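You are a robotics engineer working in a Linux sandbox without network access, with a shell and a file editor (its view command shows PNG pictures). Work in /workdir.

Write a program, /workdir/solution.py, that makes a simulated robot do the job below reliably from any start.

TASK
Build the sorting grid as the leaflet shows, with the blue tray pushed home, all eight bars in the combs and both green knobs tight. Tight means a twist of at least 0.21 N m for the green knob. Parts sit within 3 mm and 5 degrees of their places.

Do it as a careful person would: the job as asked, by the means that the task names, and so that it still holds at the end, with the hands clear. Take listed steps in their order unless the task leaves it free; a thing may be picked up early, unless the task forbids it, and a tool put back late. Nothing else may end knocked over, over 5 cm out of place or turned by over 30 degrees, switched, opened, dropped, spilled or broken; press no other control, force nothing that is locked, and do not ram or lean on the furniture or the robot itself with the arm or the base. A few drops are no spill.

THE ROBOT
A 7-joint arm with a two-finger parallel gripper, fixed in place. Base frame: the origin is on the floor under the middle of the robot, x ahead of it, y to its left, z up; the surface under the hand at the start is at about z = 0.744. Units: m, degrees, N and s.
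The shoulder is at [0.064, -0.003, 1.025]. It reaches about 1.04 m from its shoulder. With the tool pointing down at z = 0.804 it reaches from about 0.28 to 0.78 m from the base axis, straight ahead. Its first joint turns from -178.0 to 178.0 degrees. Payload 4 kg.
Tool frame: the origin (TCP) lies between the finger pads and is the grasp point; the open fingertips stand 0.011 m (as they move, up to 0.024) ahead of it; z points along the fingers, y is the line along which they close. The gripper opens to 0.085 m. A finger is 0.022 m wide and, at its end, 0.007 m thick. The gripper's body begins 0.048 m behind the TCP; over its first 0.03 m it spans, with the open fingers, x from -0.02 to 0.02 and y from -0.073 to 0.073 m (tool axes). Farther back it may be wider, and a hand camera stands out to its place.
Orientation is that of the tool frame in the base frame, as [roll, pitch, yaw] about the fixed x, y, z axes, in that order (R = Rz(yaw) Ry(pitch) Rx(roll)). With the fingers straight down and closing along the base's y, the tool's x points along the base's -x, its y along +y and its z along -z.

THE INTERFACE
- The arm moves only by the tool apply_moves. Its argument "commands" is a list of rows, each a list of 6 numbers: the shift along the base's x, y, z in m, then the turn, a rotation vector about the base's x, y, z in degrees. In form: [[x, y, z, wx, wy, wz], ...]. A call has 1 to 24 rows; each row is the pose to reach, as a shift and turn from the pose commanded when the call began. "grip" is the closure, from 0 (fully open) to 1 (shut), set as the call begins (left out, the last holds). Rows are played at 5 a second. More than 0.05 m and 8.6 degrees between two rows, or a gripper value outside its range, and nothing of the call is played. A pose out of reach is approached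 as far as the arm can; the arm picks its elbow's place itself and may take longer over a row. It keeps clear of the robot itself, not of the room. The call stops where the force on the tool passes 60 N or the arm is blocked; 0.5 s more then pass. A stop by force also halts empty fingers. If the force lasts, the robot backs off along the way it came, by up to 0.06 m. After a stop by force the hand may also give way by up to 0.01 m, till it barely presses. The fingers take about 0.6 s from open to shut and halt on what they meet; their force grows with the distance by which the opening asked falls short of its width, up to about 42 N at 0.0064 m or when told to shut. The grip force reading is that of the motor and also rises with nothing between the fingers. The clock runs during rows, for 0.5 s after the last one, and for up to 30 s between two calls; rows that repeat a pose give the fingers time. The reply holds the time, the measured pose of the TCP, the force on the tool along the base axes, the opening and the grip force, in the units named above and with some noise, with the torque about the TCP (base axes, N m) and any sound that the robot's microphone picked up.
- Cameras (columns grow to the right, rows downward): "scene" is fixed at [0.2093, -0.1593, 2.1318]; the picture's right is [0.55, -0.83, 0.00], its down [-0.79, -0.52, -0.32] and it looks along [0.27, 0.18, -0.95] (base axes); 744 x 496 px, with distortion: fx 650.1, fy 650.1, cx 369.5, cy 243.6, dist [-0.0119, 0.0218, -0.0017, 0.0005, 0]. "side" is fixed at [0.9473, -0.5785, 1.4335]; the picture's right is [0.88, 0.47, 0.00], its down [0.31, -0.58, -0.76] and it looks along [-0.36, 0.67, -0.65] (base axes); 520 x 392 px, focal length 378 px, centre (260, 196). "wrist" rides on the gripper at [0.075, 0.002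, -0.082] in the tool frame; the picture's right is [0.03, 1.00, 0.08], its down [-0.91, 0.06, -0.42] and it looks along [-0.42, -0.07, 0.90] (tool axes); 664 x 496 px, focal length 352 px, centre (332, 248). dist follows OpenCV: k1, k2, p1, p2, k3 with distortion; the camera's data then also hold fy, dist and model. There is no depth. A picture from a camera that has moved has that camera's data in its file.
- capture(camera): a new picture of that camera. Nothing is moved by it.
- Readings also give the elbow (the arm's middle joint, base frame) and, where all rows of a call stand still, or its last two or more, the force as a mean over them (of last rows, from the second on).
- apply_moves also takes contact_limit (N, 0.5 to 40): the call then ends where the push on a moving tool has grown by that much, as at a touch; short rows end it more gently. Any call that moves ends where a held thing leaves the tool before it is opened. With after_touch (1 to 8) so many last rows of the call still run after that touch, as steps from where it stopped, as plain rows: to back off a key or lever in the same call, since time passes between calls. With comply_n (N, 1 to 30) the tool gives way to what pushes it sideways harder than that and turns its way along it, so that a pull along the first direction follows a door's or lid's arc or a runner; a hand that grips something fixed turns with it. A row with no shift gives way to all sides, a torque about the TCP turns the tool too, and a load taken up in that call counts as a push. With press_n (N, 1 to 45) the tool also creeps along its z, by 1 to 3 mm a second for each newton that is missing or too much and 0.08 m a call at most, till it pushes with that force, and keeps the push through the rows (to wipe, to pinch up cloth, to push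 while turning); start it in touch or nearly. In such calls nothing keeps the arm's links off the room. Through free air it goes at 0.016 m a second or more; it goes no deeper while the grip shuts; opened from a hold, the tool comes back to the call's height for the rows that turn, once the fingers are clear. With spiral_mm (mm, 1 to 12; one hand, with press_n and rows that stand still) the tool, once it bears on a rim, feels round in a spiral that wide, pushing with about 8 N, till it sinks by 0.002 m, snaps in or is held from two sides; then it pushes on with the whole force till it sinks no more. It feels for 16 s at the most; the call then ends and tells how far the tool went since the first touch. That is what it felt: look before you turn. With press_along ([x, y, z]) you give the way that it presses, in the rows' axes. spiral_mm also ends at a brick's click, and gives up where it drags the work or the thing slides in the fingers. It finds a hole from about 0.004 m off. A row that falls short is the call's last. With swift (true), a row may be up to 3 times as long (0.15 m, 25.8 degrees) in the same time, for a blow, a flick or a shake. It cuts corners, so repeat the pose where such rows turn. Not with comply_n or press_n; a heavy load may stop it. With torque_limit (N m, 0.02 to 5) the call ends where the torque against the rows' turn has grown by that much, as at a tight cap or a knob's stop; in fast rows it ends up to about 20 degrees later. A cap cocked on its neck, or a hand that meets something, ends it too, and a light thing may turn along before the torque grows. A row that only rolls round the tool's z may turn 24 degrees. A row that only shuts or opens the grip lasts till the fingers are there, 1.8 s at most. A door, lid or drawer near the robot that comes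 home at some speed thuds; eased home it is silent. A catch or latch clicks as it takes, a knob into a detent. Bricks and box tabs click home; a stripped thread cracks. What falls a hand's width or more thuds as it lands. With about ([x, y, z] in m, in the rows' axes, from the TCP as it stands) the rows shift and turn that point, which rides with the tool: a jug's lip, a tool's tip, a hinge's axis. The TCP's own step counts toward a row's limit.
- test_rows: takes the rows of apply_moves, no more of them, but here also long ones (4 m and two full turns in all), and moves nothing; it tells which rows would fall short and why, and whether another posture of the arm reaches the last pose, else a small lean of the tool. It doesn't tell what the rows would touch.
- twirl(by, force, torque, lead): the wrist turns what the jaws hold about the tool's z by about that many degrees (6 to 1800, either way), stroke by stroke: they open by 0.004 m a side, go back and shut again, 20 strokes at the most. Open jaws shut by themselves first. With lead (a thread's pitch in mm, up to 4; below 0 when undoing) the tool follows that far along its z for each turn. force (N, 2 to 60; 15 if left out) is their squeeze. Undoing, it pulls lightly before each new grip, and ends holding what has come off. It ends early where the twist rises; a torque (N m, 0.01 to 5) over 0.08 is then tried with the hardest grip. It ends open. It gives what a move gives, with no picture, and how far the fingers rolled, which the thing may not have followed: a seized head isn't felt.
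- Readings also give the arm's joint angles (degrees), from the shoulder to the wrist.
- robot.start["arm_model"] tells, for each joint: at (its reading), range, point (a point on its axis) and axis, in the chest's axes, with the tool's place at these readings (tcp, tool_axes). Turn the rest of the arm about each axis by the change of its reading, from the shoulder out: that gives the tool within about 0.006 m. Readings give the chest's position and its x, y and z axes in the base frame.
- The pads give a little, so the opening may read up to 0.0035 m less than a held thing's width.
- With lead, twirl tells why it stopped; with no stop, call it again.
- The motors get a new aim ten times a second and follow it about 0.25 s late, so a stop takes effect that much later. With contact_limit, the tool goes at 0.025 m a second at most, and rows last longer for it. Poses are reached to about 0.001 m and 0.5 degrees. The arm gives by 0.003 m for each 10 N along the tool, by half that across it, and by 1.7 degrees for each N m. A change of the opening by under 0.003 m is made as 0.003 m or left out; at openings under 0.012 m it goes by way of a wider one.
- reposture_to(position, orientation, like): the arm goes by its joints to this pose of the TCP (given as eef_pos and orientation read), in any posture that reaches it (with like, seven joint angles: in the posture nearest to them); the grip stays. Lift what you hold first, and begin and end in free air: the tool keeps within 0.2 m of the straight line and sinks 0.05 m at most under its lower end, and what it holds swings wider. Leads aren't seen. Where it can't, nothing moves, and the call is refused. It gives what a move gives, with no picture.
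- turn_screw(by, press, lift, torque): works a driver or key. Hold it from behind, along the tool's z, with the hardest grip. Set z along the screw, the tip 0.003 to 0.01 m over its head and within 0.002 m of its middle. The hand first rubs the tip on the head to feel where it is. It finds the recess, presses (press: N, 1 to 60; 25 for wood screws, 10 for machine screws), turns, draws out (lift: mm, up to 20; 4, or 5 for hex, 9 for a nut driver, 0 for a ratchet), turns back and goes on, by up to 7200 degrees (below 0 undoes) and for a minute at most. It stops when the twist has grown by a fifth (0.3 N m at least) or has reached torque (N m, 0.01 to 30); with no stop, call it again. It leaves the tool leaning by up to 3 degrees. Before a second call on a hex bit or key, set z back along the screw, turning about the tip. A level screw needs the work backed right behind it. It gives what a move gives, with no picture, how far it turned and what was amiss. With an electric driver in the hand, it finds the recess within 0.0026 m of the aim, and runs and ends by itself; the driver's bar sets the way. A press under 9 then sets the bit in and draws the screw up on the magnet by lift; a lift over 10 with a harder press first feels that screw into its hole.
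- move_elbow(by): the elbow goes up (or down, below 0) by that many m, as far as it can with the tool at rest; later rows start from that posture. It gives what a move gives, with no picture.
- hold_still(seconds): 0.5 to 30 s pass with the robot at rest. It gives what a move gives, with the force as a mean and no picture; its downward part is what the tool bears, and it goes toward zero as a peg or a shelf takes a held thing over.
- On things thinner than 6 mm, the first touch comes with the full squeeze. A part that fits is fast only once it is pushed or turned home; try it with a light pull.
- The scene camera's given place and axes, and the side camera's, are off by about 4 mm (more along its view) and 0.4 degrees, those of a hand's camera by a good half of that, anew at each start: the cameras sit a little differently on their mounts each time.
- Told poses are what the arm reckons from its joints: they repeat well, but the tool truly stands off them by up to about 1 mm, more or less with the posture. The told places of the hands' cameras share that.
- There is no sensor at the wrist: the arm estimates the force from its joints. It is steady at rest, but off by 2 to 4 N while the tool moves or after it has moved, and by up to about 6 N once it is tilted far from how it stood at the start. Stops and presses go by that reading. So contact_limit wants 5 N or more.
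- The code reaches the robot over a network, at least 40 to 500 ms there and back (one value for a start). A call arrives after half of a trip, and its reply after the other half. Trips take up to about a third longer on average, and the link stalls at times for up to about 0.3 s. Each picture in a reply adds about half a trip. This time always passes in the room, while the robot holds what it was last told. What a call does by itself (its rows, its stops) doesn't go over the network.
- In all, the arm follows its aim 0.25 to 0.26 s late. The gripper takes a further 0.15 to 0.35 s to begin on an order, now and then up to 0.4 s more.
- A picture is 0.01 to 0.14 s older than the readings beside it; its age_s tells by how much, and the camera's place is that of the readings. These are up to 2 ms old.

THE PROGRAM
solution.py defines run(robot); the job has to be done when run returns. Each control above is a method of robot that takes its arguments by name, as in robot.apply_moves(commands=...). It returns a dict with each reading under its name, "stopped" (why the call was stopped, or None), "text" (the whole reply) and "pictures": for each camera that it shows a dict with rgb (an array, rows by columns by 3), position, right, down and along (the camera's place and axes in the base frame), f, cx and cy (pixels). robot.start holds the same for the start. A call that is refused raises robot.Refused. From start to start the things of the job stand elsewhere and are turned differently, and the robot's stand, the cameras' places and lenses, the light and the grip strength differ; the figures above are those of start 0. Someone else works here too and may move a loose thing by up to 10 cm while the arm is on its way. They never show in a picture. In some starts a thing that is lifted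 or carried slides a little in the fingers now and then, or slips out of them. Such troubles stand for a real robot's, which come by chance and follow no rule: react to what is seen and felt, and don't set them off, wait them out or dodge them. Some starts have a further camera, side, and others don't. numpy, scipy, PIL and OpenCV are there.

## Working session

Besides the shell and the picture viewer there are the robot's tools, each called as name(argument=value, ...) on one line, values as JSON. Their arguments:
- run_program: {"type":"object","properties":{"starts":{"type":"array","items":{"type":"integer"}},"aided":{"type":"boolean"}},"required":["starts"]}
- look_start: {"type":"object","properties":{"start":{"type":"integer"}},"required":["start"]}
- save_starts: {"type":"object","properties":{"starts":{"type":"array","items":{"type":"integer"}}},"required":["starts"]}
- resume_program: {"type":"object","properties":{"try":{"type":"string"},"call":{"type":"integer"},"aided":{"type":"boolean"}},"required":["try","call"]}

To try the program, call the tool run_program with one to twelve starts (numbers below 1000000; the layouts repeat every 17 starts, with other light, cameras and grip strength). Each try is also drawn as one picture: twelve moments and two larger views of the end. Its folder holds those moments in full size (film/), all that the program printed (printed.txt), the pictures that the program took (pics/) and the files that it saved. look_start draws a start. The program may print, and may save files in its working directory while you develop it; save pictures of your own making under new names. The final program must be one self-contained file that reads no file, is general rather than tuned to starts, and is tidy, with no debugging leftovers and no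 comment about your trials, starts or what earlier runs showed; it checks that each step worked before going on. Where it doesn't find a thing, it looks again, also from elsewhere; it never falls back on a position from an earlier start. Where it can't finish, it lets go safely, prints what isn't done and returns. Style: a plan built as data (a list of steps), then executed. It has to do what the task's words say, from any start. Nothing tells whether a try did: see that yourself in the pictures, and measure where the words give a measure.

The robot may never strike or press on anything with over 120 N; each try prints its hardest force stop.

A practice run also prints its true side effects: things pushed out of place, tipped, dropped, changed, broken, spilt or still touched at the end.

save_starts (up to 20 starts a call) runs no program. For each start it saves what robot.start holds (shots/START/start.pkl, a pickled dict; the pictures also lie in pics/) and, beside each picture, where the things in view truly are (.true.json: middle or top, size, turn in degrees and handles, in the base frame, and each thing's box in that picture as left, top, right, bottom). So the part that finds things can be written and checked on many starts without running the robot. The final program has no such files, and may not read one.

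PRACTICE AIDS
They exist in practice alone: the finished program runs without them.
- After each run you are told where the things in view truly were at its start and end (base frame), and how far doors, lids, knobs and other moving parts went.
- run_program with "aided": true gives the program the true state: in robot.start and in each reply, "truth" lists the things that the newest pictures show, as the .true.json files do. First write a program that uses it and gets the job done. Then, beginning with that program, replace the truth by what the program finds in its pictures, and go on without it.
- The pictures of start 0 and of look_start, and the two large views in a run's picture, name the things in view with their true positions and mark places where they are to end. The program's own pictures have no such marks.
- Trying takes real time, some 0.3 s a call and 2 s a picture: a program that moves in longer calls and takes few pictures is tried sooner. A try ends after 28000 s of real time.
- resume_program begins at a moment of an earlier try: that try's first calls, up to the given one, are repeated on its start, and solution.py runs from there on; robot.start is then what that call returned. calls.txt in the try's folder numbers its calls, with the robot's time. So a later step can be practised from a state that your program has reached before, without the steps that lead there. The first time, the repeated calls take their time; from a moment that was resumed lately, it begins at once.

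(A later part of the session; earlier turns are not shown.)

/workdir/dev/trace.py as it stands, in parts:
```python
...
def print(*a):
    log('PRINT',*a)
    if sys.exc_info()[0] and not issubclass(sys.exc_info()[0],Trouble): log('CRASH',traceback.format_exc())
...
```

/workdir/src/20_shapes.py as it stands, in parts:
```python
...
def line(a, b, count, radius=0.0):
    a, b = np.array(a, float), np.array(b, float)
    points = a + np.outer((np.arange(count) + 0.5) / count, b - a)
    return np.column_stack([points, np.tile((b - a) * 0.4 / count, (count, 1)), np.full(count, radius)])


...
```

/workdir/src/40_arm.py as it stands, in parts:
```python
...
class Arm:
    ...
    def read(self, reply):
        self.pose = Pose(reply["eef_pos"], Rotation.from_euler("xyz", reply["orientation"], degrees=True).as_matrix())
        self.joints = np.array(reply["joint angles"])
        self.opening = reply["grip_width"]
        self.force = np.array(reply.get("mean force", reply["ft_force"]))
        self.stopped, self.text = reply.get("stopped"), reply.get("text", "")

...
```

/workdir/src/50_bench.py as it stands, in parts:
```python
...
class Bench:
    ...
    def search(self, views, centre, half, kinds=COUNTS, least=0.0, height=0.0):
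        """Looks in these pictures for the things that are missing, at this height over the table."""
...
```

```bash
cd /workdir && cat src/10_base.py src/80_job.py
```

```text
"""Builds the sorting grid: frame, tray, two combs, eight bars, two clamp strips, two knobs.

The parts are found by colour and outline and then measured by fitting models of their edges to
several pictures. Each part is measured again in the hand, and once more after it is put in place.
"""
import collections
import copy
import functools
import itertools
import re

import cv2
import numpy as np
from scipy import ndimage
from scipy.spatial import cKDTree
from scipy.spatial.transform import Rotation

MM = 0.001
X, Y, Z = np.eye(3)
TABLE_ABOUT = 0.74          # first guess only: the pictures tell the table's height
FULL_OPENING, SHUT = 0.085, 0.003


class Trouble(Exception):
    """A step did not work out."""


class Dropped(Trouble):
    """What the hand held is gone."""


# ---------------------------------------------------------------------------- geometry

def norm(v):
    return np.linalg.norm(v, axis=-1)


def unit(v):
    v = np.asarray(v, float)
    return v / (norm(v)[..., None] + 1e-12)


def level(v):
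    """The horizontal part of a vector."""
    return np.asarray(v, float) * [1, 1, 0]


def heading(degrees):
    return np.array([np.cos(np.radians(degrees)), np.sin(np.radians(degrees)), 0.0])


def bearing(v):
    return np.degrees(np.arctan2(v[1], v[0]))


def wrap(degrees):
    return (degrees + 180) % 360 - 180


def signed(*sizes):
    return (0, *(sign * size for size in sizes for sign in (1, -1)))


def angle_between(a, b):
    return np.degrees(np.arccos(np.clip(unit(a) @ unit(b), -1, 1)))


def rotation(vector):
    return cv2.Rodrigues(np.asarray(vector, float))[0]


def turn(axis, degrees):
    return rotation(unit(axis) * np.radians(degrees))


def rotation_vector(matrix):
    return Rotation.from_matrix(matrix).as_rotvec()


def axes(x, z):
    """Right-handed axes with this z, and x as near to the given one as can be."""
    z = unit(z)
    x = unit(x - z * (x @ z))
    return np.column_stack([x, np.cross(z, x), z])


class Pose:
    """A place and axes. pose @ pose chains them, pose @ points carries points out of the pose's frame."""

    def __init__(self, p=(0, 0, 0), R=np.eye(3)):
        self.p, self.R = np.array(p, float), np.array(R, float)
        self.x, self.y, self.z = self.R.T

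    def __matmul__(self, other):
        if isinstance(other, Pose):
            return Pose(self.R @ other.p + self.p, self.R @ other.R)
        return np.asarray(other, float) @ self.R.T + self.p

    def __add__(self, shift):
        return Pose(self.p + shift, self.R)

    def inverse(self):
        return Pose(-self.R.T @ self.p, self.R.T)

    def local(self, points):
        return (points - self.p) @ self.R

    def nudged(self, twist):
        """Shifted and turned in its own axes."""
        return self @ Pose(twist[:3], rotation(twist[3:]))

    def turned(self, axis, degrees, about):
        """Turned about an axis through a point, both in its own axes."""
        return self @ Pose(about, turn(axis, degrees)) @ Pose(-np.asarray(about))

    def twist_to(self, other):
        return np.r_[self.local(other.p), rotation_vector(self.R.T @ other.R)]

    def gap(self, other):
        """Distance and angle (degrees) to another pose."""
        twist = self.twist_to(other)
        return norm(twist[:3]), np.degrees(norm(twist[3:]))


def upright(p, yaw):
    return Pose(p, turn(Z, yaw))



# ---------------------------------------------------------------------------- the steps of the job

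TRAY_HOME = -3.4            # mm along the frame's y
TRAY_LIFT = 9.5             # mm over the table: midway in the play between the frame's floor and its rail
TRAY_NOSE = (0, TRAY_DEEP, 0)
# The tray's way in from above: its tilt and roll (degrees), and the middle of its front lower edge in the frame's axes.
# One front corner goes in first and is set against its side block, which lines up the other.
TIP_IN = ((24, 6, -4.5, -30.5, 78), (24, 6, -4.5, -30.5, 62), (24, 6, -4.5, -30.5, 46), (24, 6, 3.2, -30.5, 46),
          (24, 0, 3.2, -30.5, 37), (24, 0, 0, -30.5, 25), (24, 0, 0, -58, 11.5), (24, 0, 0, -67.7, 9),
          (21, 0, 0, -70.8, 8.5), (17, 0, 0, -74.2, 8.3), (13, 0, 0, -76.9, 8.3), (8.5, 0, 0, -79.1, 8.3))
PLAY = {"tray": spread((0.3, 10, 0.05), (0.01, 0.01, 0.2)), "comb": spread(1, (0.01, 0.5, 0.4)), "strip": spread(1, (0.01, 0.5, 0.4))}
SEAT_HEIGHTS = {"comb": 48.0, "strip": 65.9, "knob": 75.3}
BAR_SEAT = 12.0             # mm over a comb's underside


class Job(Handler):
    """Each step tells whether it is done, by what it has seen or felt afterwards."""

    def __init__(self, robot):
        super().__init__(robot)
        self.built = {}

    def in_frame(self, x, y, z, yaw=0):
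        frame = self.bench.frame
        return frame.pose @ upright(np.array([x, y, z]) * MM * frame.size, yaw)

    def seat(self, kind, place):
        """Where a part belongs. The place is a side (1 or -1), or a bar's slot (0 to 7)."""
        if kind == "tray":
            return self.in_frame(0, TRAY_HOME, FLOOR_TOP)
        if kind == "bar":
            right, left = (self.built["comb", side].point(side * (place - 3.5) * PITCH, 18, BAR_SEAT) for side in (1, -1))
            return upright((right + left) / 2, bearing(right - left))
        return self.in_frame(place * PIN_ROW, 0, SEAT_HEIGHTS[kind], 90 * place)

    def sits(self, part, place):
        seat = self.seat(part.kind, place)
        along = angle_between(part.pose.x, seat.x)
        if part.kind == "bar":
            return norm(part.pose.p - seat.p) < 3.2 * MM and min(along, 180 - along) < 2.8
        return norm(part.pose.p - seat.p) < 2.7 * MM and (part.kind == "knob" or along < 2.5 and angle_between(part.pose.z, Z) < 4.5)

    def build_in(self, part, place):
        self.built[part.kind, place] = part
        self.bench.frame.riders.append(part)

    def review(self, part, place):
        """Looks at a part that was just put in. Tells whether it sits at its place."""
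        bench = self.bench
        before = bench.frame.pose
        views = self.look_at_frame(place if part.kind == "knob" else 0)
        part.pose = bench.frame.pose @ before.inverse() @ part.pose
        if not (part.kind in PLAY and self.gauge_in_frame(part, place, views) or bench.measure(part, views, -2.5)):
            self.search_frame(part.kind, views)
        return part in bench.things and self.sits(part, place)

    def gauge_in_frame(self, part, place, views):
        """Fits a part within the play that the frame leaves it, if the pictures bear that out."""
        bench, seat = self.bench, self.seat(part.kind, place)
        out = min(seat.local(part.pose.p)[1], 0)
        shifts = {min(out + shift * MM, 0) for shift in signed(6, 13, 22, 35)} if part.kind == "tray" else {0}
        found = best_fit(part, [seat + shift * seat.y for shift in shifts], views, bench, PLAY[part.kind])
        found.trust = trust(found, views, [thing for thing in bench.things if thing is not part], bench.white)
        shown = found.trust > 1 if part.kind == "tray" else found.trust > -2.5 and found.match > 0.55
        if shown:
            part.pose = found.pose
        return shown

    def count_bars(self):
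        """Goes by the last pictures of the frame: does steel show all along a slot, or the tray under it?"""
        bench, views = self.bench, self.frame_views[1]
        for slot in range(8):
            bar = Thing("bar", self.seat("bar", slot), bench.size)
            streaks, tints, *_ = zip(*(sheen(bar, np.linspace(-55, 55, 23), [view], (), bench.white) for view in views))
            if ("bar", slot) in self.built:
                if min(tints) > 0.55:
                    bench.frame.riders.remove(self.built["bar", slot])
                    bench.forget(self.built.pop(("bar", slot)))
            elif min(streaks) > 0.7 and max(tints) < 0.35:
                twins = [other for other in bench.loose("bar") if same_place(bar, other)]
                bench.things = [thing for thing in bench.things if thing not in twins] + [bar]
                if bench.measure(bar, views, -9) and self.sits(bar, slot):
                    self.build_in(bar, slot)

    def sight(self):
        """Measures the held part and the frame in one picture, so that the camera's own errors cancel.

        Tells whether the frame is where it was. The tray hides too much of it for that.
        """
        frame, view = self.bench.frame, self.picture()
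        self.gauge(view)
        if self.held.kind == "tray":
            return True
        before = frame.pose
        fit([frame], [view], self.bench.things, spread((1, 1, 0.1), (0.01, 0.01, 0.3)), (2.5, 1.5, 1))
        there = frame.match > 0.45 and norm(frame.pose.p - before.p) < 2.5 * MM
        if not there:
            frame.move(before)
        return there

    def approach(self, goal, heights):
        """Brings the held part down over a pose given in the frame's axes, through these heights, looking on the way."""
        frame = self.bench.frame
        self.travel(self.raised(frame.pose @ goal @ self.hold.inverse(), CLEAR_HEIGHT))
        if not self.sight():
            self.look_at_frame()
            self.travel(self.raised(frame.pose @ goal @ self.hold.inverse(), CLEAR_HEIGHT))
            self.sight()
        for height in heights:
            if not any(self.bring(frame.pose @ goal + height * Z) for _ in range(2)):
                raise Trouble(f"the {self.held.kind} met something on its way")
            self.sight()
        if (frame.pose @ goal).gap(self.held.pose)[1] > 0.6:
            self.bring(frame.pose @ goal + heights[-1] * Z)

    def lower(self, pose, start):
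        """Lowers the held part from this height to the pose, or till it bears on something. Tells the height left."""
        self.bring(pose + start * Z, turning=False)
        for _ in range(2):          # the force reading alone may have caused a first stop
            self.bring(pose, step=1.7 * MM, turning=False)
            left = (self.arm.pose @ self.hold).p[2] - pose.p[2]
            if left < 0.3 * start:
                break
        return left

    def space(self, kind):
        return Thing(kind, self.bench.frame.pose, self.bench.size)

    def clear(self, *spaces):
        """Puts aside the loose parts that lie in these spaces."""
        for _ in range(6):
            in_way = [part for part in self.bench.loose(*PARTS[1:]) if any(space.gap(part.skin()) < MM for space in spaces)]
            if not in_way:
                return
            self.fetch(in_way[0].kind, None, in_way[0])
            self.set_aside(*spaces)
        raise Trouble("parts are still in the way")

    def tray_is_in(self):
        frame = self.bench.frame
        for tray in self.bench.of_kind("tray"):
            x, y, z = frame.pose.local(tray.pose.p) / MM / frame.size
            return abs(x) < 8 and -135 < y < 5 and z < 12 and angle_between(tray.pose.x, frame.pose.x) < 5
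        return False

    def insert_tray(self):
        """Slides the tray in from the front where there is room for that; else tips it in from above."""
        bench, frame = self.bench, self.bench.frame
        self.find("tray")
        if not self.tray_is_in():
            fixed = bench.obstacles(frame.pose.p, 0.4, [frame, *bench.loose(*PARTS)], wood=False)
            roomy = self.space("lane").gap(fixed) > 0 and norm(level(frame.point(0, -260, 0) - self.arm.shoulder)) > 0.16
            facing = angle_between(frame.pose.y, self.outwards(frame.pose.p)) < 60
            self.review(self.slide_tray() if roomy and facing else self.tip_tray(), 0)
        return self.tray_is_in()

    def tip_tray(self):
        """Holds the tray by a side wall and leads its handle out under the rail, till its back clears the back wall."""
        arm, frame = self.arm, self.bench.frame
        scale, before = MM * frame.size, frame.pose
        courses = [[before @ Pose(np.array([low * x, y, z]) * scale, turn(X, tilt) @ turn(Y, low * roll)) @ Pose(TRAY_DEEP * scale * Y)
                    for tilt, roll, x, y, z in TIP_IN] for low in (1, -1)]

        def lead(poses):
            arrived = arm.follow(through([arm.aim, *(frame.pose @ pose @ self.hold.inverse() for pose in poses)], 3 * MM, 1), contact_limit=13)
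            self.check_hold()
            return arrived

        self.clear(self.space("doorstep"), self.space("inside"))
        way = [before.inverse() @ pose for pose in self.fetch("tray", courses, grip=SIDE_WALL)]
        tray = self.held
        self.approach(way[1], (0.016,))
        if all(lead(leg) for leg in (way[1:3], way[3:4], way[4:6])):
            lead(way[6:])
        if angle_between((arm.pose @ self.hold).z, Z) > 14:
            reached = np.argmin([norm((frame.pose @ pose).p - (arm.pose @ self.hold).p) for pose in way])
            lead(way[reached:4:-1])
            lead(way[:1])
            raise Trouble("the tray did not go into the frame")
        self.let_go()
        tray.pose = self.seat("tray", 0)
        return tray

    def find_mouth(self):
        """Feels for the frame's opening with the held tray's nose: a little higher, lower or aside after each stop."""
        gauged, handle = self.hold, np.array(GRIPS["tray"].places[0]) * MM * self.held.size
        for pitch, yaw in [(pitch, 0) for pitch in signed(0.7, 1.4)] + [(0, 0.8), (0, -0.8), (2.1, 0), (-2.1, 0)]:
            self.hold = gauged.turned(X, pitch, handle).turned(Z, yaw, handle)
            self.arm.straight(self.in_frame(0, -166, TRAY_LIFT) @ self.hold.inverse(), 5 * MM)
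            if all(self.bring(self.in_frame(0, y, TRAY_LIFT), TRAY_NOSE, 2.5 * MM, turning=False) for y in (-162, -145)):
                return True
        self.hold = gauged
        self.arm.straight(self.in_frame(0, -166, TRAY_LIFT) @ self.hold.inverse(), 5 * MM)
        return False

    def slide_tray(self):
        """Slides the tray in as far as the hand can hold on to it."""
        frame, outside = self.bench.frame, self.in_frame(0, -170, TRAY_LIFT)
        goal = frame.pose.inverse() @ outside
        self.clear(self.space("lane"), self.space("inside"))
        self.fetch("tray", [[outside + 0.03 * Z, outside, self.in_frame(0, -26, TRAY_LIFT)]])
        tray = self.held
        self.approach(goal, (0.03, 0.004))
        if not self.find_mouth():
            self.set_down(self.in_frame(0, -168, 0))
            raise Trouble("the tray did not go into the frame")
        if not all(self.bring(self.in_frame(0, y, TRAY_LIFT), (0, -FRAME_DEEP - y, 0), turning=False) for y in (-120, -80, -26)):
            self.arm.straight(self.arm.aim + -3 * MM * frame.pose.y)
        self.let_go()
        return tray

    def within_reach(self, frame, spare):
        """Whether the hand can come straight down on the studs and turn there, even if they were so much farther off."""
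        tall = np.vstack([thing.skin() for thing in self.bench.fixtures])
        for stud in (frame.point(side * PIN_ROW, 0, SEAT_HEIGHTS["knob"]) + 0.03 * Z for side in (1, -1)):
            out = self.outwards(stud)
            tools = [Pose(stud + spare * out, axes(turn(Z, yaw) @ out, -Z)) for yaw in signed(40)]
            if self.arm.posture(tools[0] + 0.04 * Z, 3) is None or any(whole_hand(tool, 0.05).gap(tall) < 5 * MM for tool in tools):
                return False
        return True

    def draw_frame(self):
        """Pulls the frame nearer by the inside of its near wall, if it stands too far off to work on."""
        frame = self.bench.frame
        if not self.within_reach(frame, 0.008):
            walls = [frame.point(x, 0, 32) for x in signed(TRAY_WIDE - 2.5)[1:]] + [frame.point(0, y, 51) for y in signed(WALL_INSIDE)[1:]]
            wall = min(walls, key=lambda point: unit(level(point - frame.pose.p)) @ self.outwards(frame.pose.p))
            way = unit(level(wall - frame.pose.p))
            distance = next((d for d in np.arange(0.01, 0.08, 0.01) if self.within_reach(frame.at(frame.pose + d * way), 0.022)), 0.08)
            self.clear(frame.at(frame.pose + (distance + 0.02) * way))
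            gone = self.push(self.pushing_pose(wall, way), (distance + 0.018) * way, 38) - 0.01 * way
            tray = self.find("tray")[0]
            frame.pose, tray.pose = frame.pose + gone, tray.pose + gone
            self.review(tray, 0)
        return self.within_reach(frame, 0.008)

    def pushing_pose(self, point, way):
        """The shut fingers, straight down, with their tips 8 mm short of a point that they are to push this way."""
        facing = way if way @ self.outwards(point) > 0 else -way
        return Pose(point - 0.019 * way + tip_ahead(0) * Z, axes(facing, -Z))

    def push_tray(self):
        """Pushes the tray till it meets the back wall: by its handle if that faces the robot, else from within."""
        frame = self.bench.frame
        if not self.insert_tray():
            return False
        tray = self.find("tray")[0]
        out = frame.pose.local(tray.pose.p)[1] / MM / frame.size
        y, z = (-HANDLE_END, 16) if angle_between(frame.pose.y, self.outwards(frame.pose.p)) < 45 or out < -40 else (TRAY_DEEP - 2.5, 33)
        self.push(self.pushing_pose(frame.point(0, out + y, z), frame.pose.y), (0.01 + (TRAY_HOME - out) * MM * frame.size) * frame.pose.y, 9)
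        tray.pose = self.seat("tray", 0)
        if self.review(tray, 0):
            self.build_in(tray, 0)
        return ("tray", 0) in self.built

    def astray(self, kind):
        """A loose part of this kind that lies on or in the frame, if any."""
        frame = self.bench.frame
        inside = np.array([FRAME_WIDE, FRAME_DEEP]) * MM * frame.size
        return next((part for part in self.bench.loose(kind) if (np.abs(frame.pose.local(part.middle())[:2]) < inside).all()), None)

    def lay_on_pins(self, kind, side):
        """Lowers a comb or a strip over the stud and the pins of one side."""
        frame, seat = self.bench.frame, self.seat(kind, side)
        part = self.astray(kind)
        if part and self.review(part, side):
            self.build_in(part, side)
            return True
        over = frame.point(0, 0, STUD_TOP + 4)[2] - seat.p[2]
        goal = frame.pose.inverse() @ seat
        self.fetch(kind, [[seat + over * Z, seat]], self.astray(kind))
        part = self.held
        if not self.thread_on(goal, over):
            self.look_at_frame()
            if not self.thread_on(goal, over):
                raise Trouble(f"the {kind} did not go over the stud")
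        self.let_go()
        part.pose = frame.pose @ goal
        if self.review(part, side):
            self.build_in(part, side)
        return (kind, side) in self.built

    def thread_on(self, goal, over):
        """Tells whether the held part went over the stud and bears on something; if not, it is lifted again."""
        arm = self.arm
        self.approach(goal, (over + 0.002,))
        seat = self.bench.frame.pose @ goal
        self.lower(seat + -4 * MM * Z, over + 4 * MM)
        for _ in range(2):
            if (arm.pose @ self.hold).p[2] > seat.p[2] + 1.5 * MM:
                arm.call("apply_moves", commands=[[0.0] * 6] * 3, press_n=9, spiral_mm=2.5, press_along=[0, 0, -1])
                self.check_hold()
        threaded = -3 * MM < (arm.pose @ self.hold).p[2] - seat.p[2] < over - 8 * MM
        if not threaded:
            self.rise(over + 0.01, 0.01)
        return threaded

    def empty_slots(self):
        self.count_bars()
        return [slot for slot in range(8) if ("bar", slot) not in self.built]

    def lay_bar(self, number):
        """The fingers don't fit between the bars, so a bar is let go with its underside just inside the slots."""
        frame, empty = self.bench.frame, self.empty_slots()
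        if len(empty) > 8 - number:
            slot = max(empty) if frame.pose.y @ self.outwards(frame.pose.p) > 0 else min(empty)
            release, before = self.seat("bar", slot) + 9.5 * MM * frame.size * Z, frame.pose
            poses = [release @ Pose(R=turn(Z, yaw) @ turn(X, roll)) for yaw in (0, 180) for roll in signed(8)]
            course = self.fetch("bar", [[pose + 0.03 * Z, pose] for pose in poses], self.astray("bar"))
            bar, goal = self.held, before.inverse() @ course[-1]
            self.approach(goal, (0.012,))
            self.lower(frame.pose @ goal, 0.006)
            self.let_go(6 * MM)
            bar.pose = self.seat("bar", slot)
            self.review(bar, slot)
        return len(self.empty_slots()) <= 8 - number

    def knob_on(self, side):
        """The knob that stands on this side's stud, if any."""
        seat = self.seat("knob", side).p
        return next((knob for knob in self.bench.loose("knob") if norm((knob.pose.p - seat - 3 * MM * Z) * (2, 2, 1)) < 0.009), None)

    def start_knob(self, side):
        """Stands a knob on the stud."""
        frame, seat = self.bench.frame, self.seat("knob", side)
        over, before = frame.point(0, 0, STUD_TOP + 4)[2] - seat.p[2], frame.pose
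        course = self.fetch("knob", [[pose + over * Z, pose] for pose in (seat @ upright(0 * Z, yaw) for yaw in range(0, 360, 30))])
        goal = before.inverse() @ course[-1]
        self.approach(goal, (over + 0.002,))
        self.lower(frame.pose @ goal + 3 * MM * Z, over - 3 * MM)
        return self.held

    def screw_knob(self, side):
        """Turns a knob down on the stud till the wrist feels that it is tight."""
        arm = self.arm
        knob, tight = self.knob_on(side) or self.start_knob(side), False
        if self.held:
            arm.twirl(360)
        self.held = None
        arm.grip(0.046 * knob.size)
        tool = Pose(self.seat("knob", side).p + (tip_ahead(0.03) + 0.008) * Z, axes(self.outwards(knob.pose.p), -Z))
        if norm(tool.p - arm.pose.p) > 0.03:
            self.travel(tool + 0.04 * Z)
        for _ in range(5):
            arm.feel(Pose(tool.p, axes(arm.pose.x, -Z)))
            tight = arm.twirl(720) > 0.75 * FIRM_TWIST
            if tight:
                break
        arm.straight(arm.aim + 0.04 * Z, 0.01)
        knob.pose = self.seat("knob", side)
        if self.review(knob, side) and tight:
            self.build_in(knob, side)
        return ("knob", side) in self.built

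    def recover(self):
        """Frees the hand after a step has failed, and looks where the frame is now."""
        if self.held:
            self.set_aside()
        if self.frame_views:
            self.look_at_frame()

    def withdraw(self):
        self.travel(self.raised(self.arm.aim, 0.22))
        return True


Step = collections.namedtuple("Step", "name action arguments")
SIDES = {"right": 1, "left": -1}
TRIES = 6


def make_plan():
    return [
        Step("find the parts", Job.survey, ()),
        Step("put the tray into the frame", Job.insert_tray, ()),
        Step("have the frame within reach", Job.draw_frame, ()),
        Step("push the tray home", Job.push_tray, ()),
        *(Step(f"put on the {name} comb", Job.lay_on_pins, ("comb", side)) for name, side in SIDES.items()),
        *(Step(f"lay in bar {number}", Job.lay_bar, (number,)) for number in range(1, 9)),
        *(Step(f"put on the {name} clamp strip", Job.lay_on_pins, ("strip", side)) for name, side in SIDES.items()),
        *(Step(f"tighten the {name} knob", Job.screw_knob, (side,)) for name, side in SIDES.items()),
        Step("take the hand away", Job.withdraw, ()),
    ]


def attempt(action, *arguments):
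    try:
        return action(*arguments)
    except (Trouble, ArithmeticError, LookupError, TypeError, ValueError, cv2.error) as trouble:
        print(f"Trouble: {trouble}")
        return False


def carry_out(job, step):
    for _ in range(TRIES):
        if attempt(step.action, job, *step.arguments):
            return True
        attempt(job.recover)
    return False


def run(robot):
    job, plan = Job(robot), make_plan()
    for number, step in enumerate(plan):
        if not carry_out(job, step):
            attempt(job.withdraw)
            print("Not done: " + "; ".join(step.name for step in plan[number:]))
            return
    print("The sorting grid is built.")
```

```bash
cd /workdir && python -c "import black" 2>&1; python -c "import yapf" 2>&1; which ruff autopep8; awk 'length>125 {print FILENAME":"FNR": "$0}' src/*.py | sed 's#src/##'
```

```text
Traceback (most recent call last):
  File "<string>", line 1, in <module>
    import black
ModuleNotFoundError: No module named 'black'
Traceback (most recent call last):
  File "<string>", line 1, in <module>
    import yapf
ModuleNotFoundError: No module named 'yapf'
30_view.py:220:     shape.edges = np.column_stack([thing.pose.local(points) / thing.size, trace.edges[:, 3:6], np.zeros(len(points))])[weight.max(1) > 0.2]
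30_view.py:253:     carriers = {part: thing for thing in things for part in (thing, *thing.riders) if part is thing or part.kind in ("comb", "strip")}
34_find.py:59:         steep = view.sees(points.reshape(-1, 3), others, 2 * MM).reshape(points.shape[:2]) * unit(view.pose.p - points)[..., 2]
34_find.py:128:         return abs(off @ a.pose.x) < 0.1 and abs(off @ unit(np.cross(Z, a.pose.x))) < 0.01 and abs(a.pose.x @ b.pose.x) > 0.97
34_find.py:193:              "comb": itertools.product((0, 180), range(0, 360, 45)), "strip": itertools.product([0], range(0, 360, 45))}.get(rough.kind, ())
34_find.py:196:     return [thing.pose + level(rough.point(*middle) - thing.point(*middle)) + (floor + lift * MM - thing.corners()[:, 2].min()) * Z
34_find.py:208:     hub, top = (colour_at("knob", knob.point(0, 0, z)[None], seen, hiding, white) for z, seen, hiding in ((-1, views, [knob]), (20, above, [])))
34_find.py:226:         a, b = (np.maximum(best.point(x, 0, 0), (-9, -9, table + (BAR_RADIUS - 0.5) * MM * best.size)) for x in (-BAR_END, BAR_END))
34_find.py:264: SHADINGS = standardised(np.array([np.exp(-0.5 * ((ACROSS - top) / width) ** 2) for top in ACROSS[4:-4] for width in (0.3, 0.45)]))
34_find.py:285:     return Sheen((streak ** 2 / (streak ** 2 + 0.15 ** 2)).sum() / (len(logs) + 1), np.percentile(np.ptp(logs[:, 4:-4].mean(1), axis=1), 75),
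34_find.py:286:                  -np.log(1.02 - np.median((standardised(light) @ SHADINGS.T).max(1))), np.median(light.max(1)), len(logs) / len(stations))
34_find.py:314:         ends = [(best[end].sum() + 0.35) / (end.sum() + 2) for end in ((edges[:, 6] == 0) & (side * edges[:, 0] > 0) for side in (-1, 1))]
34_find.py:315:         along, beyond = (sheen(thing, places, views, others, white) for places in (np.linspace(-66, 66, 23), np.r_[80:100:6, -98:-79:6]))
34_find.py:344:             found.append((eye + a * depth[:, None])[(np.abs(unit(normal) @ base) < 2 * MM) & (depth > 0.1) & (norm(normal) > 0.15)])
40_arm.py:89:             if ((joints > self.limits[:, 0] + spare) & (joints < self.limits[:, 1] - spare)).all() and abs(joints[6]) < 174 - 4 * spare:
40_arm.py:114:             if "held thing" in (self.stopped or "") and (opening < 2.2 * MM or self.opening > 0.7 * opening) and false_alarms < 3:
50_bench.py:59:             for rough in sightings(kind, views, area, floor, self.size, self.white, count, self.things, bool(self.lost(kind))):
50_bench.py:85:         for shifted in [best_fit(bar, [bar.pose + shift * MM * bar.pose.x], views, self) for shift in signed(11, 22, 33, 44)[1:]]:
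50_bench.py:102:         fit(self.things, views, self.things, blurs=(8, 5, 3, 2, 1.5, 1, 1), resize=True, calibrate=True, fixed=[(pads, steady)])
50_bench.py:110:         self.fixtures += leaning_sheets(points[(np.abs(points[:, 2] - self.table - 0.17) < 0.135) & (away > 0.12) & (away < 0.45)], self.table)
50_bench.py:130:         return [other for other in self.loose(*PARTS) if other is not thing and min(up.gap(other.skin()) for up in lifted) < -1.5 * MM]
55_scout.py:119:         for pull, facing, more in itertools.product((0, 0.3, -0.3, 0.6, -0.6, 1.0), (yaw, bearing(out), yaw + 180), (0, 0.07)):
55_scout.py:139:                 poses.append(Pose(level(self.arm.shoulder) + distance * out + (self.bench.table + 0.46) * Z - tool @ self.eye.p, tool))
55_scout.py:165:         behind = (self.viewpoint(centre + 0.2 * out + 0.06 * Z, side * np.cross(Z, out) - 0.9 * out, 0.48, ahead) for side in (0.4, 0, -0.4))
55_scout.py:202:             if other is not thing and norm(other.middle() - centre) < 0.13 and all(view.sees(other.corners()).all() for view in views):
60_grasp.py:92:             return self.onward_cost(thing, (touch(place, yaw) @ pinch(pitch, grip.depths[0] * scale, width)).inverse(), width, courses)
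60_grasp.py:108:                 cost += squeeze + abs(joints[6]) / 180 + 4 * sum(norm(tool.p - other.p) < 0.012 and tool.gap(other)[1] < 25 for other in avoid)
60_grasp.py:122:             return 0 if on_edge else np.clip((angle_between(hold.z, -Z) - max(45, angle_between(thing.lie() @ Z, Z) - 42)) / 3, 0, 9)
60_grasp.py:153:             if all(self.arm.posture(pose + 0.04 * Z) is not None and self.squeeze(pose, SHUT, SHUT, points) < 5 for pose in stages):
60_grasp.py:166:             if whole_hand(rest @ hold.inverse(), opening).corners()[:, 2].min() < bench.table + floor + 2 * MM and tilt < tilts[-1]:
60_grasp.py:168:             points = np.vstack([bench.obstacles(bench.frame.pose.p, 1, [thing], not floor), *(space.skin() for space in kept_free)])
60_grasp.py:171:                 if all(self.arm.posture(tool + lift * Z) is not None for lift in (0, 0.1)) and whole_hand(tool, opening).gap(points) > 3 * MM:
60_grasp.py:178:         spots = level(bench.frame.pose @ np.array([(x, y, 0) for x, y in itertools.product(np.arange(-0.46, 0.47, 0.02), repeat=2)]))
60_grasp.py:186:                     found.append((norm(level(spot - thing.pose.p)) - 20 * min(around, 0.025) - 8 * min(around, 0.045) + abs(reach - 0.48), place @ rest))
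70_hands.py:24:                                                                     thing.trust < 1, norm(thing.pose.p - bench.frame.pose.p)))
70_hands.py:60:         self.held_shape = shape_as_seen(thing, self.picture()) if thing.kind == "tray" else HELD_BAR if thing.kind == "bar" else None
70_hands.py:81:         fit([seen], [view], others, spread((2, 2, 0.3), (0.01, 0.01, 2)), (8, 4, 2, 1.5), pivot=thing.pose @ Pose(R=thing.lie()))
70_hands.py:129:         freedom = spread((3, 1, 3), (0.7, 4, 0.7)) if thing.kind in ("comb", "strip") else spread((3, 0.3, 1.5), (0.3, 4, 0.3))
70_hands.py:130:         slips = [(0, 0, 0), (0, 4, 0), (5, 0, 0), (-5, 0, 0), (0, 0, 6), (0, 0, -6), (10, 0, 0), (-10, 0, 0), (0, 0, 13), (0, 0, -13)]
80_job.py:13: PLAY = {"tray": spread((0.3, 10, 0.05), (0.01, 0.01, 0.2)), "comb": spread(1, (0.01, 0.5, 0.4)), "strip": spread(1, (0.01, 0.5, 0.4))}
80_job.py:43:         return norm(part.pose.p - seat.p) < 2.7 * MM and (part.kind == "knob" or along < 2.5 and angle_between(part.pose.z, Z) < 4.5)
80_job.py:163:         courses = [[before @ Pose(np.array([low * x, y, z]) * scale, turn(X, tilt) @ turn(Y, low * roll)) @ Pose(TRAY_DEEP * scale * Y)
80_job.py:167:             arrived = arm.follow(through([arm.aim, *(frame.pose @ pose @ self.hold.inverse() for pose in poses)], 3 * MM, 1), contact_limit=13)
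80_job.py:209:         if not all(self.bring(self.in_frame(0, y, TRAY_LIFT), (0, -FRAME_DEEP - y, 0), turning=False) for y in (-120, -80, -26)):
80_job.py:220:             if self.arm.posture(tools[0] + 0.04 * Z, 3) is None or any(whole_hand(tool, 0.05).gap(tall) < 5 * MM for tool in tools):
80_job.py:228:             walls = [frame.point(x, 0, 32) for x in signed(TRAY_WIDE - 2.5)[1:]] + [frame.point(0, y, 51) for y in signed(WALL_INSIDE)[1:]]
80_job.py:231:             distance = next((d for d in np.arange(0.01, 0.08, 0.01) if self.within_reach(frame.at(frame.pose + d * way), 0.022)), 0.08)
80_job.py:251:         y, z = (-HANDLE_END, 16) if angle_between(frame.pose.y, self.outwards(frame.pose.p)) < 45 or out < -40 else (TRAY_DEEP - 2.5, 33)
80_job.py:252:         self.push(self.pushing_pose(frame.point(0, out + y, z), frame.pose.y), (0.01 + (TRAY_HOME - out) * MM * frame.size) * frame.pose.y, 9)
80_job.py:262:         return next((part for part in self.bench.loose(kind) if (np.abs(frame.pose.local(part.middle())[:2]) < inside).all()), None)
80_job.py:323:         return next((knob for knob in self.bench.loose("knob") if norm((knob.pose.p - seat - 3 * MM * Z) * (2, 2, 1)) < 0.009), None)
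80_job.py:329:         course = self.fetch("knob", [[pose + over * Z, pose] for pose in (seat @ upright(0 * Z, yaw) for yaw in range(0, 360, 30))])which: no ruff in (/usr/local/sbin:/usr/local/bin:/usr/sbin:/usr/bin:/sbin:/bin)
which: no autopep8 in (/usr/local/sbin:/usr/local/bin:/usr/sbin:/usr/bin:/sbin:/bin)
```

```bash
cd /workdir && cp -r src old/src7 && cat > dev/wrap.py <<'E'
import ast,glob,io,re,tokenize
W=120
def cands(src):
    out={}; stack=[]; toks=list(tokenize.generate_tokens(io.StringIO(src).readline)); inf=0
    for i,t in enumerate(toks):
        if t.type==tokenize.FSTRING_START: inf+=1
        if t.type==tokenize.FSTRING_END: inf-=1
        if inf: continue
        ln,col=t.start; prev=toks[i-1]
        if prev.end[0]==ln and prev.type not in (tokenize.INDENT,tokenize.DEDENT,tokenize.NL,tokenize.NEWLINE) and t.type not in(tokenize.NL,tokenize.NEWLINE,tokenize.COMMENT) and prev.end[1]<col:
            pr=None
            if t.type==tokenize.NAME: pr={'for':0,'if':0.6,'else':0.7,'or':1,'and':1.2}.get(t.string)
            if prev.string==',' :
                pr=0.5
                if re.search(r'\bfor [\w, ()]*$',t.line.split('\n')[0][:col]) and ' in ' not in t.line[:col].rsplit('for ',1)[1]: pr=None
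            if t.string in '+-&' and t.type==tokenize.OP and toks[i+1].start[1]>t.end[1]: pr=2
            if pr is not None: out.setdefault(ln,[]).append((len(stack),pr,col,stack[-1] if stack else None))
        if t.type==tokenize.OP and t.string in '([{': stack.append(col+1)
        if t.type==tokenize.OP and t.string in ')]}': stack.pop()
    return out
for f in sorted(glob.glob('/workdir/src/*.py')):
    src=open(f).read(); ref=ast.dump(ast.parse(src)); skip=set()
    while True:
        L=src.split('\n'); long=[i for i,l in enumerate(L) if len(l)>W and l not in skip]
        if not long: break
        i=long[0]; l=L[i]; opts=[]; ind=len(l)-len(l.lstrip())
        for d,pr,col,al in cands(src).get(i+1,[]):
            if d:
                if l.rstrip().endswith(':') and al==ind+4: al+=4
                new=[l[:col].rstrip(),' '*al+l[col:]]
            else:
                m=re.match(r'\s*(if |elif |while |return |[\w.,\[\] *]+ [+|]?= )',l)
                if not m or col<=m.end(): continue
                k=m.end(); colon=l.endswith(':'); al=max(k+1,ind+8) if colon else k+1
                new=[l[:k]+'('+l[k:col].rstrip(),' '*al+(l[col:-1]+'):' if colon else l[col:]+')')]
            if max(map(len,new))>W: continue
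            s2='\n'.join(L[:i]+new+L[i+1:])
            try:
                if ast.dump(ast.parse(s2))!=ref: continue
            except SyntaxError: continue
            opts.append(((d if d else 0.9)*2.5+pr+abs(len(new[0])-len(new[1]))/400,s2))
        if opts: src=min(opts)[1]
        else: skip.add(l); print(f[-12:],i+1,l)
    open(f,'w').write(src)
E
python dev/wrap.py; diff <(cat old/src7/*.py) <(cat src/*.py) | grep '^>' | cut -c3-
```

```text
rc/40_arm.py 60         """Rows count from the pose last commanded, which the arm meets to the nearest mm: self.aim keeps track of it."""
rc/40_arm.py 71         """Joint angles for this pose, with the elbow as high as the mast allows and so many degrees to spare; else None."""
/60_grasp.py 139         """A pose for the shut fingers and a shift that slide a long part lengthwise to where it can be taken, if any."""
/70_hands.py 11         self.unconfirmed = []       # where a thing didn't show just before a grasp; if it is found there again, it is there
rc/80_job.py 107         """Brings the held part down over a pose given in the frame's axes, through these heights, looking on the way."""
rc/80_job.py 224         """Whether the hand can come straight down on the studs and turn there, even if they were so much farther off."""
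        points = points[((points > boxes[..., 0].min(0) - enough) & (points < boxes[..., 1].max(0) + enough)).all(1),
                        None]
            return (colours,
                    ndimage.gaussian_filter1d(colours, 1.2 if order else 2.5, axis=1, order=order, mode="nearest"))
    shape.edges = np.column_stack([thing.pose.local(points) / thing.size, trace.edges[:, 3:6],
                                   np.zeros(len(points))])[weight.max(1) > 0.2]
    carriers = {part: thing for thing in things
                for part in (thing, *thing.riders) if part is thing or part.kind in ("comb", "strip")}
        steep = view.sees(points.reshape(-1, 3), others,
                          2 * MM).reshape(points.shape[:2]) * unit(view.pose.p - points)[..., 2]
        return (abs(off @ a.pose.x) < 0.1 and abs(off @ unit(np.cross(Z, a.pose.x))) < 0.01
                and abs(a.pose.x @ b.pose.x) > 0.97)
             "comb": itertools.product((0, 180), range(0, 360, 45)),
             "strip": itertools.product([0], range(0, 360, 45))}.get(rough.kind, ())
    return [thing.pose + level(rough.point(*middle) - thing.point(*middle))
            + (floor + lift * MM - thing.corners()[:, 2].min()) * Z
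    hub, top = (colour_at("knob", knob.point(0, 0, z)[None], seen, hiding, white)
                for z, seen, hiding in ((-1, views, [knob]), (20, above, [])))
        a, b = (np.maximum(best.point(x, 0, 0), (-9, -9, table + (BAR_RADIUS - 0.5) * MM * best.size))
                for x in (-BAR_END, BAR_END))
SHADINGS = standardised(np.array([np.exp(-0.5 * ((ACROSS - top) / width) ** 2)
                                  for top in ACROSS[4:-4] for width in (0.3, 0.45)]))
    return Sheen((streak ** 2 / (streak ** 2 + 0.15 ** 2)).sum() / (len(logs) + 1),
                 np.percentile(np.ptp(logs[:, 4:-4].mean(1), axis=1), 75),
                 -np.log(1.02 - np.median((standardised(light) @ SHADINGS.T).max(1))),
                 np.median(light.max(1)), len(logs) / len(stations))
        ends = [(best[end].sum() + 0.35) / (end.sum() + 2)
                for end in ((edges[:, 6] == 0) & (side * edges[:, 0] > 0) for side in (-1, 1))]
        along, beyond = (sheen(thing, places, views, others, white)
                         for places in (np.linspace(-66, 66, 23), np.r_[80:100:6, -98:-79:6]))
    return 10 * thing.match + 8 * (inside - outside) + 2 * thing.fallen() - {"tray": 9.5, "knob": 10}.get(thing.kind,
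                                                                                                          11)
            pairs = np.array([(m.queryIdx, m.trainIdx) for m in matcher.match(looks, other_looks) if m.distance < 250],
                             int)
            found.append((eye + a * depth[:, None])[(np.abs(unit(normal) @ base) < 2 * MM)
                                                    & (depth > 0.1) & (norm(normal) > 0.15)])
            joints = np.array([wrap(swing + bearing(way)), raised, -swivel,
                               bent, -roll, nod, -bearing(-pose.x @ chain)])
            if (((joints > self.limits[:, 0] + spare) & (joints < self.limits[:, 1] - spare)).all()
                    and abs(joints[6]) < 174 - 4 * spare):
            if ("held thing" in (self.stopped or "")
                    and (opening < 2.2 * MM or self.opening > 0.7 * opening) and false_alarms < 3):
            for rough in sightings(kind, views, area, floor, self.size, self.white,
                                   count, self.things, bool(self.lost(kind))):
            self.things += [thing
                            for thing in distinct(known + found) if thing not in known][:COUNTS[kind] - len(known)]
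        lifts, yaws = ((0, 7, -7) if thing.kind in ("bar", "knob") else (0,),
                       (0, 12, 24) if thing.kind == "knob" else (0,))
        for shifted in [best_fit(bar, [bar.pose + shift * MM * bar.pose.x], views, self)
                        for shift in signed(11, 22, 33, 44)[1:]]:
        fit(self.things, views, self.things, blurs=(8, 5, 3, 2, 1.5, 1, 1),
            resize=True, calibrate=True, fixed=[(pads, steady)])
        self.fixtures += leaning_sheets(points[(np.abs(points[:, 2] - self.table - 0.17) < 0.135)
                                               & (away > 0.12) & (away < 0.45)], self.table)
        return [other for other in self.loose(*PARTS)
                if other is not thing and min(up.gap(other.skin()) for up in lifted) < -1.5 * MM]
        self.eye = self.arm.pose.inverse() @ View(self.capture("wrist"),
                                                  self.mount).told      # a mean over all pictures
        across = [arm.pose_of(joints)
                  for joints in np.linspace(first, last, int(np.abs(last - first).max() / 21) + 2)[1:-1]]
        for pull, facing, more in itertools.product((0, 0.3, -0.3, 0.6, -0.6, 1.0),
                                                    (yaw, bearing(out), yaw + 180), (0, 0.07)):
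        poses = filter(None,
                       (self.viewpoint(target, side * unit(level(across)), distance, yaw) for side in (-0.42, 0.42)))
                poses.append(Pose(level(self.arm.shoulder) + distance * out
                                  + (self.bench.table + 0.46) * Z - tool @ self.eye.p, tool))
        behind = (self.viewpoint(centre + 0.2 * out + 0.06 * Z, side * np.cross(Z, out) - 0.9 * out, 0.48, ahead)
                  for side in (0.4, 0, -0.4))
        along = (self.outwards(centre) if thing.kind == "knob" else thing.pose.y
                 if thing.kind == "tray" else thing.pose.x)
        least = max(-2, 0.5
                    - bench.doubts(thing) * (2.5 if thing.trust > 2 else 0.8))      # less, as it keeps showing there
            if other is not thing and norm(other.middle() - centre) < 0.13 and all(view.sees(other.corners()).all()
                                                                                   for view in views):
    return sorted(((abs(place[0]) - grip.places[0][0]) / 10 + abs(pitch) / 7
                   + abs(roll) / 3 + (skew and 9 + abs(skew) / 10),
            if any(joints is None
                   for joints in postures) or angle_between(hold.z, -Z) > (4 if thing.kind == "knob" else 50):
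            if np.abs(np.diff(spins)).max() < 120 and all(whole_hand(tool, opening).gap(points) > -MM
                                                          for tool in tools):
            points = points[(np.abs((points - thing.middle()) @ thing.pose.R)[:,
                                                                              :2] > np.array([74, 21]) * scale).any(1)]
            return self.onward_cost(thing, (touch(place, yaw) @ pinch(pitch, grip.depths[0] * scale, width)).inverse(),
                                    width, courses)
                cost += squeeze + abs(joints[6]) / 180 + 4 * sum(norm(tool.p - other.p) < 0.012
                                                                 and tool.gap(other)[1] < 25 for other in avoid)
                    best, least = (Grasp(tool, (touch(place, yaw) @ pads).inverse(), opening, width, bool(skew), cost),
                                   cost)
            return 0 if on_edge else np.clip((angle_between(hold.z, -Z)
                                              - max(45, angle_between(thing.lie() @ Z, Z) - 42)) / 3, 0, 9)
            tool = behind @ Pose(aside * MM * Y,
                                 turn(X, roll) @ turn(Y, pitch) @ turn(Z, yaw)) @ Pose(-tip_ahead(0) * Z)
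            if all(self.arm.posture(pose + 0.04 * Z) is not None and self.squeeze(pose, SHUT, SHUT, points) < 5
                   for pose in stages):
            if whole_hand(rest @ hold.inverse(),
                          opening).corners()[:, 2].min() < bench.table + floor + 2 * MM and tilt < tilts[-1]:
            points = np.vstack([bench.obstacles(bench.frame.pose.p, 1, [thing], not floor),
                                *(space.skin() for space in kept_free)])
                if all(self.arm.posture(tool + lift * Z) is not None
                       for lift in (0, 0.1)) and whole_hand(tool, opening).gap(points) > 3 * MM:
        spots = level(bench.frame.pose @ np.array([(x, y, 0) for x, y in itertools.product(np.arange(-0.46, 0.47, 0.02),
                                                                                           repeat=2)]))
                    found.append((norm(level(spot - thing.pose.p)) - 20 * min(around, 0.025)
                                  - 8 * min(around, 0.045) + abs(reach - 0.48), place @ rest))
            thing = only or min(self.find(kind),
                                key=lambda thing: (passed_over.count(thing), len(bench.lying_on(thing)),
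                                                                    thing.trust < 1,
                                                   norm(thing.pose.p - bench.frame.pose.p)))
        beside = [other
                  for other in self.bench.loose(*PARTS) if other is not thing and thing.gap(other.skin(), 0.03) < 0.02]
        self.held_shape = (shape_as_seen(thing, self.picture())
                           if thing.kind == "tray" else HELD_BAR if thing.kind == "bar" else None)
        fit([seen], [view], others, spread((2, 2, 0.3), (0.01, 0.01, 2)),
            (8, 4, 2, 1.5), pivot=thing.pose @ Pose(R=thing.lie()))
        freedom = (spread((3, 1, 3), (0.7, 4, 0.7))
                   if thing.kind in ("comb", "strip") else spread((3, 0.3, 1.5), (0.3, 4, 0.3)))
        slips = [(0, 0, 0), (0, 4, 0), (5, 0, 0), (-5, 0, 0), (0, 0, 6),
                 (0, 0, -6), (10, 0, 0), (-10, 0, 0), (0, 0, 13), (0, 0, -13)]
PLAY = {"tray": spread((0.3, 10, 0.05), (0.01, 0.01, 0.2)),
        "comb": spread(1, (0.01, 0.5, 0.4)), "strip": spread(1, (0.01, 0.5, 0.4))}
            right, left = (self.built["comb", side].point(side * (place - 3.5) * PITCH, 18, BAR_SEAT)
                           for side in (1, -1))
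        return (norm(part.pose.p - seat.p) < 2.7 * MM
                and (part.kind == "knob" or along < 2.5 and angle_between(part.pose.z, Z) < 4.5))
            in_way = [part
                      for part in self.bench.loose(*PARTS[1:]) if any(space.gap(part.skin()) < MM for space in spaces)]
            roomy = (self.space("lane").gap(fixed) > 0
                     and norm(level(frame.point(0, -260, 0) - self.arm.shoulder)) > 0.16)
        courses = [[before @ Pose(np.array([low * x, y, z]) * scale,
                                  turn(X, tilt) @ turn(Y, low * roll)) @ Pose(TRAY_DEEP * scale * Y)
            arrived = arm.follow(through([arm.aim, *(frame.pose @ pose @ self.hold.inverse() for pose in poses)],
                                         3 * MM, 1), contact_limit=13)
            if all(self.bring(self.in_frame(0, y, TRAY_LIFT), TRAY_NOSE, 2.5 * MM, turning=False)
                   for y in (-162, -145)):
        if not all(self.bring(self.in_frame(0, y, TRAY_LIFT), (0, -FRAME_DEEP - y, 0), turning=False)
                   for y in (-120, -80, -26)):
            if self.arm.posture(tools[0] + 0.04 * Z, 3) is None or any(whole_hand(tool, 0.05).gap(tall) < 5 * MM
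                                                                       for tool in tools):
            walls = [frame.point(x, 0, 32) for x in signed(TRAY_WIDE - 2.5)[1:]] + [frame.point(0, y, 51)
                                                                                    for y in signed(WALL_INSIDE)[1:]]
            distance = next((d for d in np.arange(0.01, 0.08, 0.01)
                             if self.within_reach(frame.at(frame.pose + d * way), 0.022)), 0.08)
        y, z = ((-HANDLE_END, 16) if angle_between(frame.pose.y, self.outwards(frame.pose.p)) < 45 or out < -40
                else (TRAY_DEEP - 2.5, 33))
        self.push(self.pushing_pose(frame.point(0, out + y, z), frame.pose.y),
                  (0.01 + (TRAY_HOME - out) * MM * frame.size) * frame.pose.y, 9)
        return next((part for part in self.bench.loose(kind)
                     if (np.abs(frame.pose.local(part.middle())[:2]) < inside).all()), None)
        return next((knob for knob in self.bench.loose("knob")
                     if norm((knob.pose.p - seat - 3 * MM * Z) * (2, 2, 1)) < 0.009), None)
        course = self.fetch("knob", [[pose + over * Z, pose]
                                     for pose in (seat @ upright(0 * Z, yaw) for yaw in range(0, 360, 30))])
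```

```bash
cd /workdir && cat rep.py; g(){ grep -n -F -B$3 -A$4 -- "$2" src/$1*.py | cut -d: -f2- | sed 's/^[0-9]*-//' ; echo ---; }; g 20 "points > boxes" 2 2; g 30 "shape.edges = np.column_stack" 1 2; g 34 "steep = view.sees" 1 2; g 34 "return [thing.pose + level" 1 3; g 34 "return 10 * thing.match" 1 1; g 34 "pairs = np.array([(m.q" 1 2; g 50 "self.things += [thing" 1 1; g 50 "self.fixtures += leaning" 1 1; g 55 "least = max(-2" 1 2; g 55 "other.middle() - centre) < 0.13" 1 3; g 60 "return sorted(((abs" 2 5; g 60 "if any(joints is None" 2 8; g 60 ":2] > np.array([74" 2 0; g 60 "cost += squeeze" 1 5; g 60 "return 0 if on_edge" 2 1; g 60 "if whole_hand(rest" 1 10; g 70 "thing = only or min" 4 4
```

```text
def rep(f,*pairs):
    import glob
    f=glob.glob('/workdir/src/'+f+'*')[0] if f[0].isdigit() else '/workdir/'+f
    s=open(f).read()
    for a,b in zip(pairs[::2],pairs[1::2]):
        if isinstance(a,tuple):
            i=s.index(a[0]); j=s.index(a[1],i+1) if a[1] else len(s); s=s[:i]+b+s[j:]
        else:
            assert s.count(a)==1,(s.count(a),a); s=s.replace(a,b)
    open(f,'w').write(s)
---
, None], 1) / norm(slopes)[:, None] ** 2
    shape.edges = np.column_stack([thing.pose.local(points) / thing.size, trace.edges[:, 3:6],
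                                   np.zeros(len(points))])[weight.max(1) > 0.2]
    return shape
---
        pixels = view.project(points)
        steep = view.sees(points.reshape(-1, 3), others,
2]) * unit(view.pose.p - points)[..., 2]
        rows, columns = np.nonzero(steep > 0.55)
---
    middle = STAR if rough.kind == "knob" else (0, 7.5, 6)
    return [thing.pose + level(rough.point(*middle) - thing.point(*middle))
, 2].min()) * Z
            for thing in turned for lift in (0, 8)]

---

        return 10 * thing.match - 3.5
    box = Pose(thing.middle(), thing.pose.R @ thing.lie())
-
                       for half in (0.3 * extent, 0.5 * extent + 0.01))
    return 10 * thing.match + 8 * (inside - outside) + 2 * thing.fallen() - {"tray": 9.5, "knob": 10}.get(thing.kind,
                                                                                                          11)
---

            pairs = np.array([(m.queryIdx, m.trainIdx) for m in matcher.match(looks, other_looks) if m.distance < 250],
                             int)
, 0]], other_rays[pairs.reshape(-1, 2)[:, 1]]
---
 -thing.trust)
            self.things += [thing
COUNTS[kind] - len(known)]
---
        away = norm(level(points - self.frame.pose.p))
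        self.fixtures += leaning_sheets(points[(np.abs(points[:, 2] - self.table - 0.17) < 0.135)
                                               & (away > 0.12) & (away < 0.45)], self.table)
---
        views = self.look_at(centre, np.cross(Z, along), 0.26, yaw)
        least = max(-2, 0.5
                    - bench.doubts(thing) * (2.5 if thing.trust > 2 else 0.8))      # less, as it keeps showing there
, 2].min() - 4 * MM)))
---

            if other is not thing and norm(other.middle() - centre) < 0.13 and all(view.sees(other.corners()).all()

                bench.measure(other, views, -1)
        bench.search(views, centre, 0.24, least=1)
---
    leans = [(roll, 0) for roll in grip.rolls] + [(0, skew) for skew in grip.skews]
    options = itertools.product(grip.places, grip.yaws, signed(7, 14, 21, 28, 35, 42), leans)
    return sorted(((abs(place[0]) - grip.places[0][0]) / 10 + abs(pitch) / 7
                   + abs(roll) / 3 + (skew and 9 + abs(skew) / 10),
                   place, yaw, pitch, roll, skew) for place, yaw, pitch, (roll, skew) in options)



---
            tools = [pose @ hold.inverse() for pose in course]
            postures = [self.arm.posture(tool, spare) for tool in tools]
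            if any(joints is None

                continue
, 6]
            if np.abs(np.diff(spins)).max() < 120 and all(whole_hand(tool, opening).gap(points) > -MM

                found.append((np.abs(spins).max() + np.ptp(spins) + 30 * angle_between(course[-1].z, Z), course))
        return cheapest(found)

---

,
                                                                              :2] > np.array([74, 21]) * scale).any(1)]
---
                                       for spare, extra in ((14 * MM, 0), (7 * MM, 0.8)))
                cost += squeeze + abs(joints[6]) / 180 + 4 * sum(norm(tool.p - other.p) < 0.012
                                                                 and tool.gap(other)[1] < 25 for other in avoid)

                    cost += onward_cost(place, yaw, pitch)

                    best, least = (Grasp(tool, (touch(place, yaw) @ pads).inverse(), opening, width, bool(skew), cost),
---

            on_edge = abs(hold.z[1]) > 0.5
            return 0 if on_edge else np.clip((angle_between(hold.z, -Z)
                                              - max(45, angle_between(thing.lie() @ Z, Z) - 42)) / 3, 0, 9)
---
, 2].min()) * Z
            if whole_hand(rest @ hold.inverse(),
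, 2].min() < bench.table + floor + 2 * MM and tilt < tilts[-1]:
                continue
            points = np.vstack([bench.obstacles(bench.frame.pose.p, 1, [thing], not floor),
                                *(space.skin() for space in kept_free)])

                tool = pose @ hold.inverse()
                if all(self.arm.posture(tool + lift * Z) is not None

                    return pose
        return None
---
        bench, passed_over = self.bench, self.passed_over


                raise Trouble(f"the {kind} is no longer there")
            thing = only or min(self.find(kind),
 (passed_over.count(thing), len(bench.lying_on(thing)),
                                                                    thing.trust < 1,
                                                   norm(thing.pose.p - bench.frame.pose.p)))

---
```

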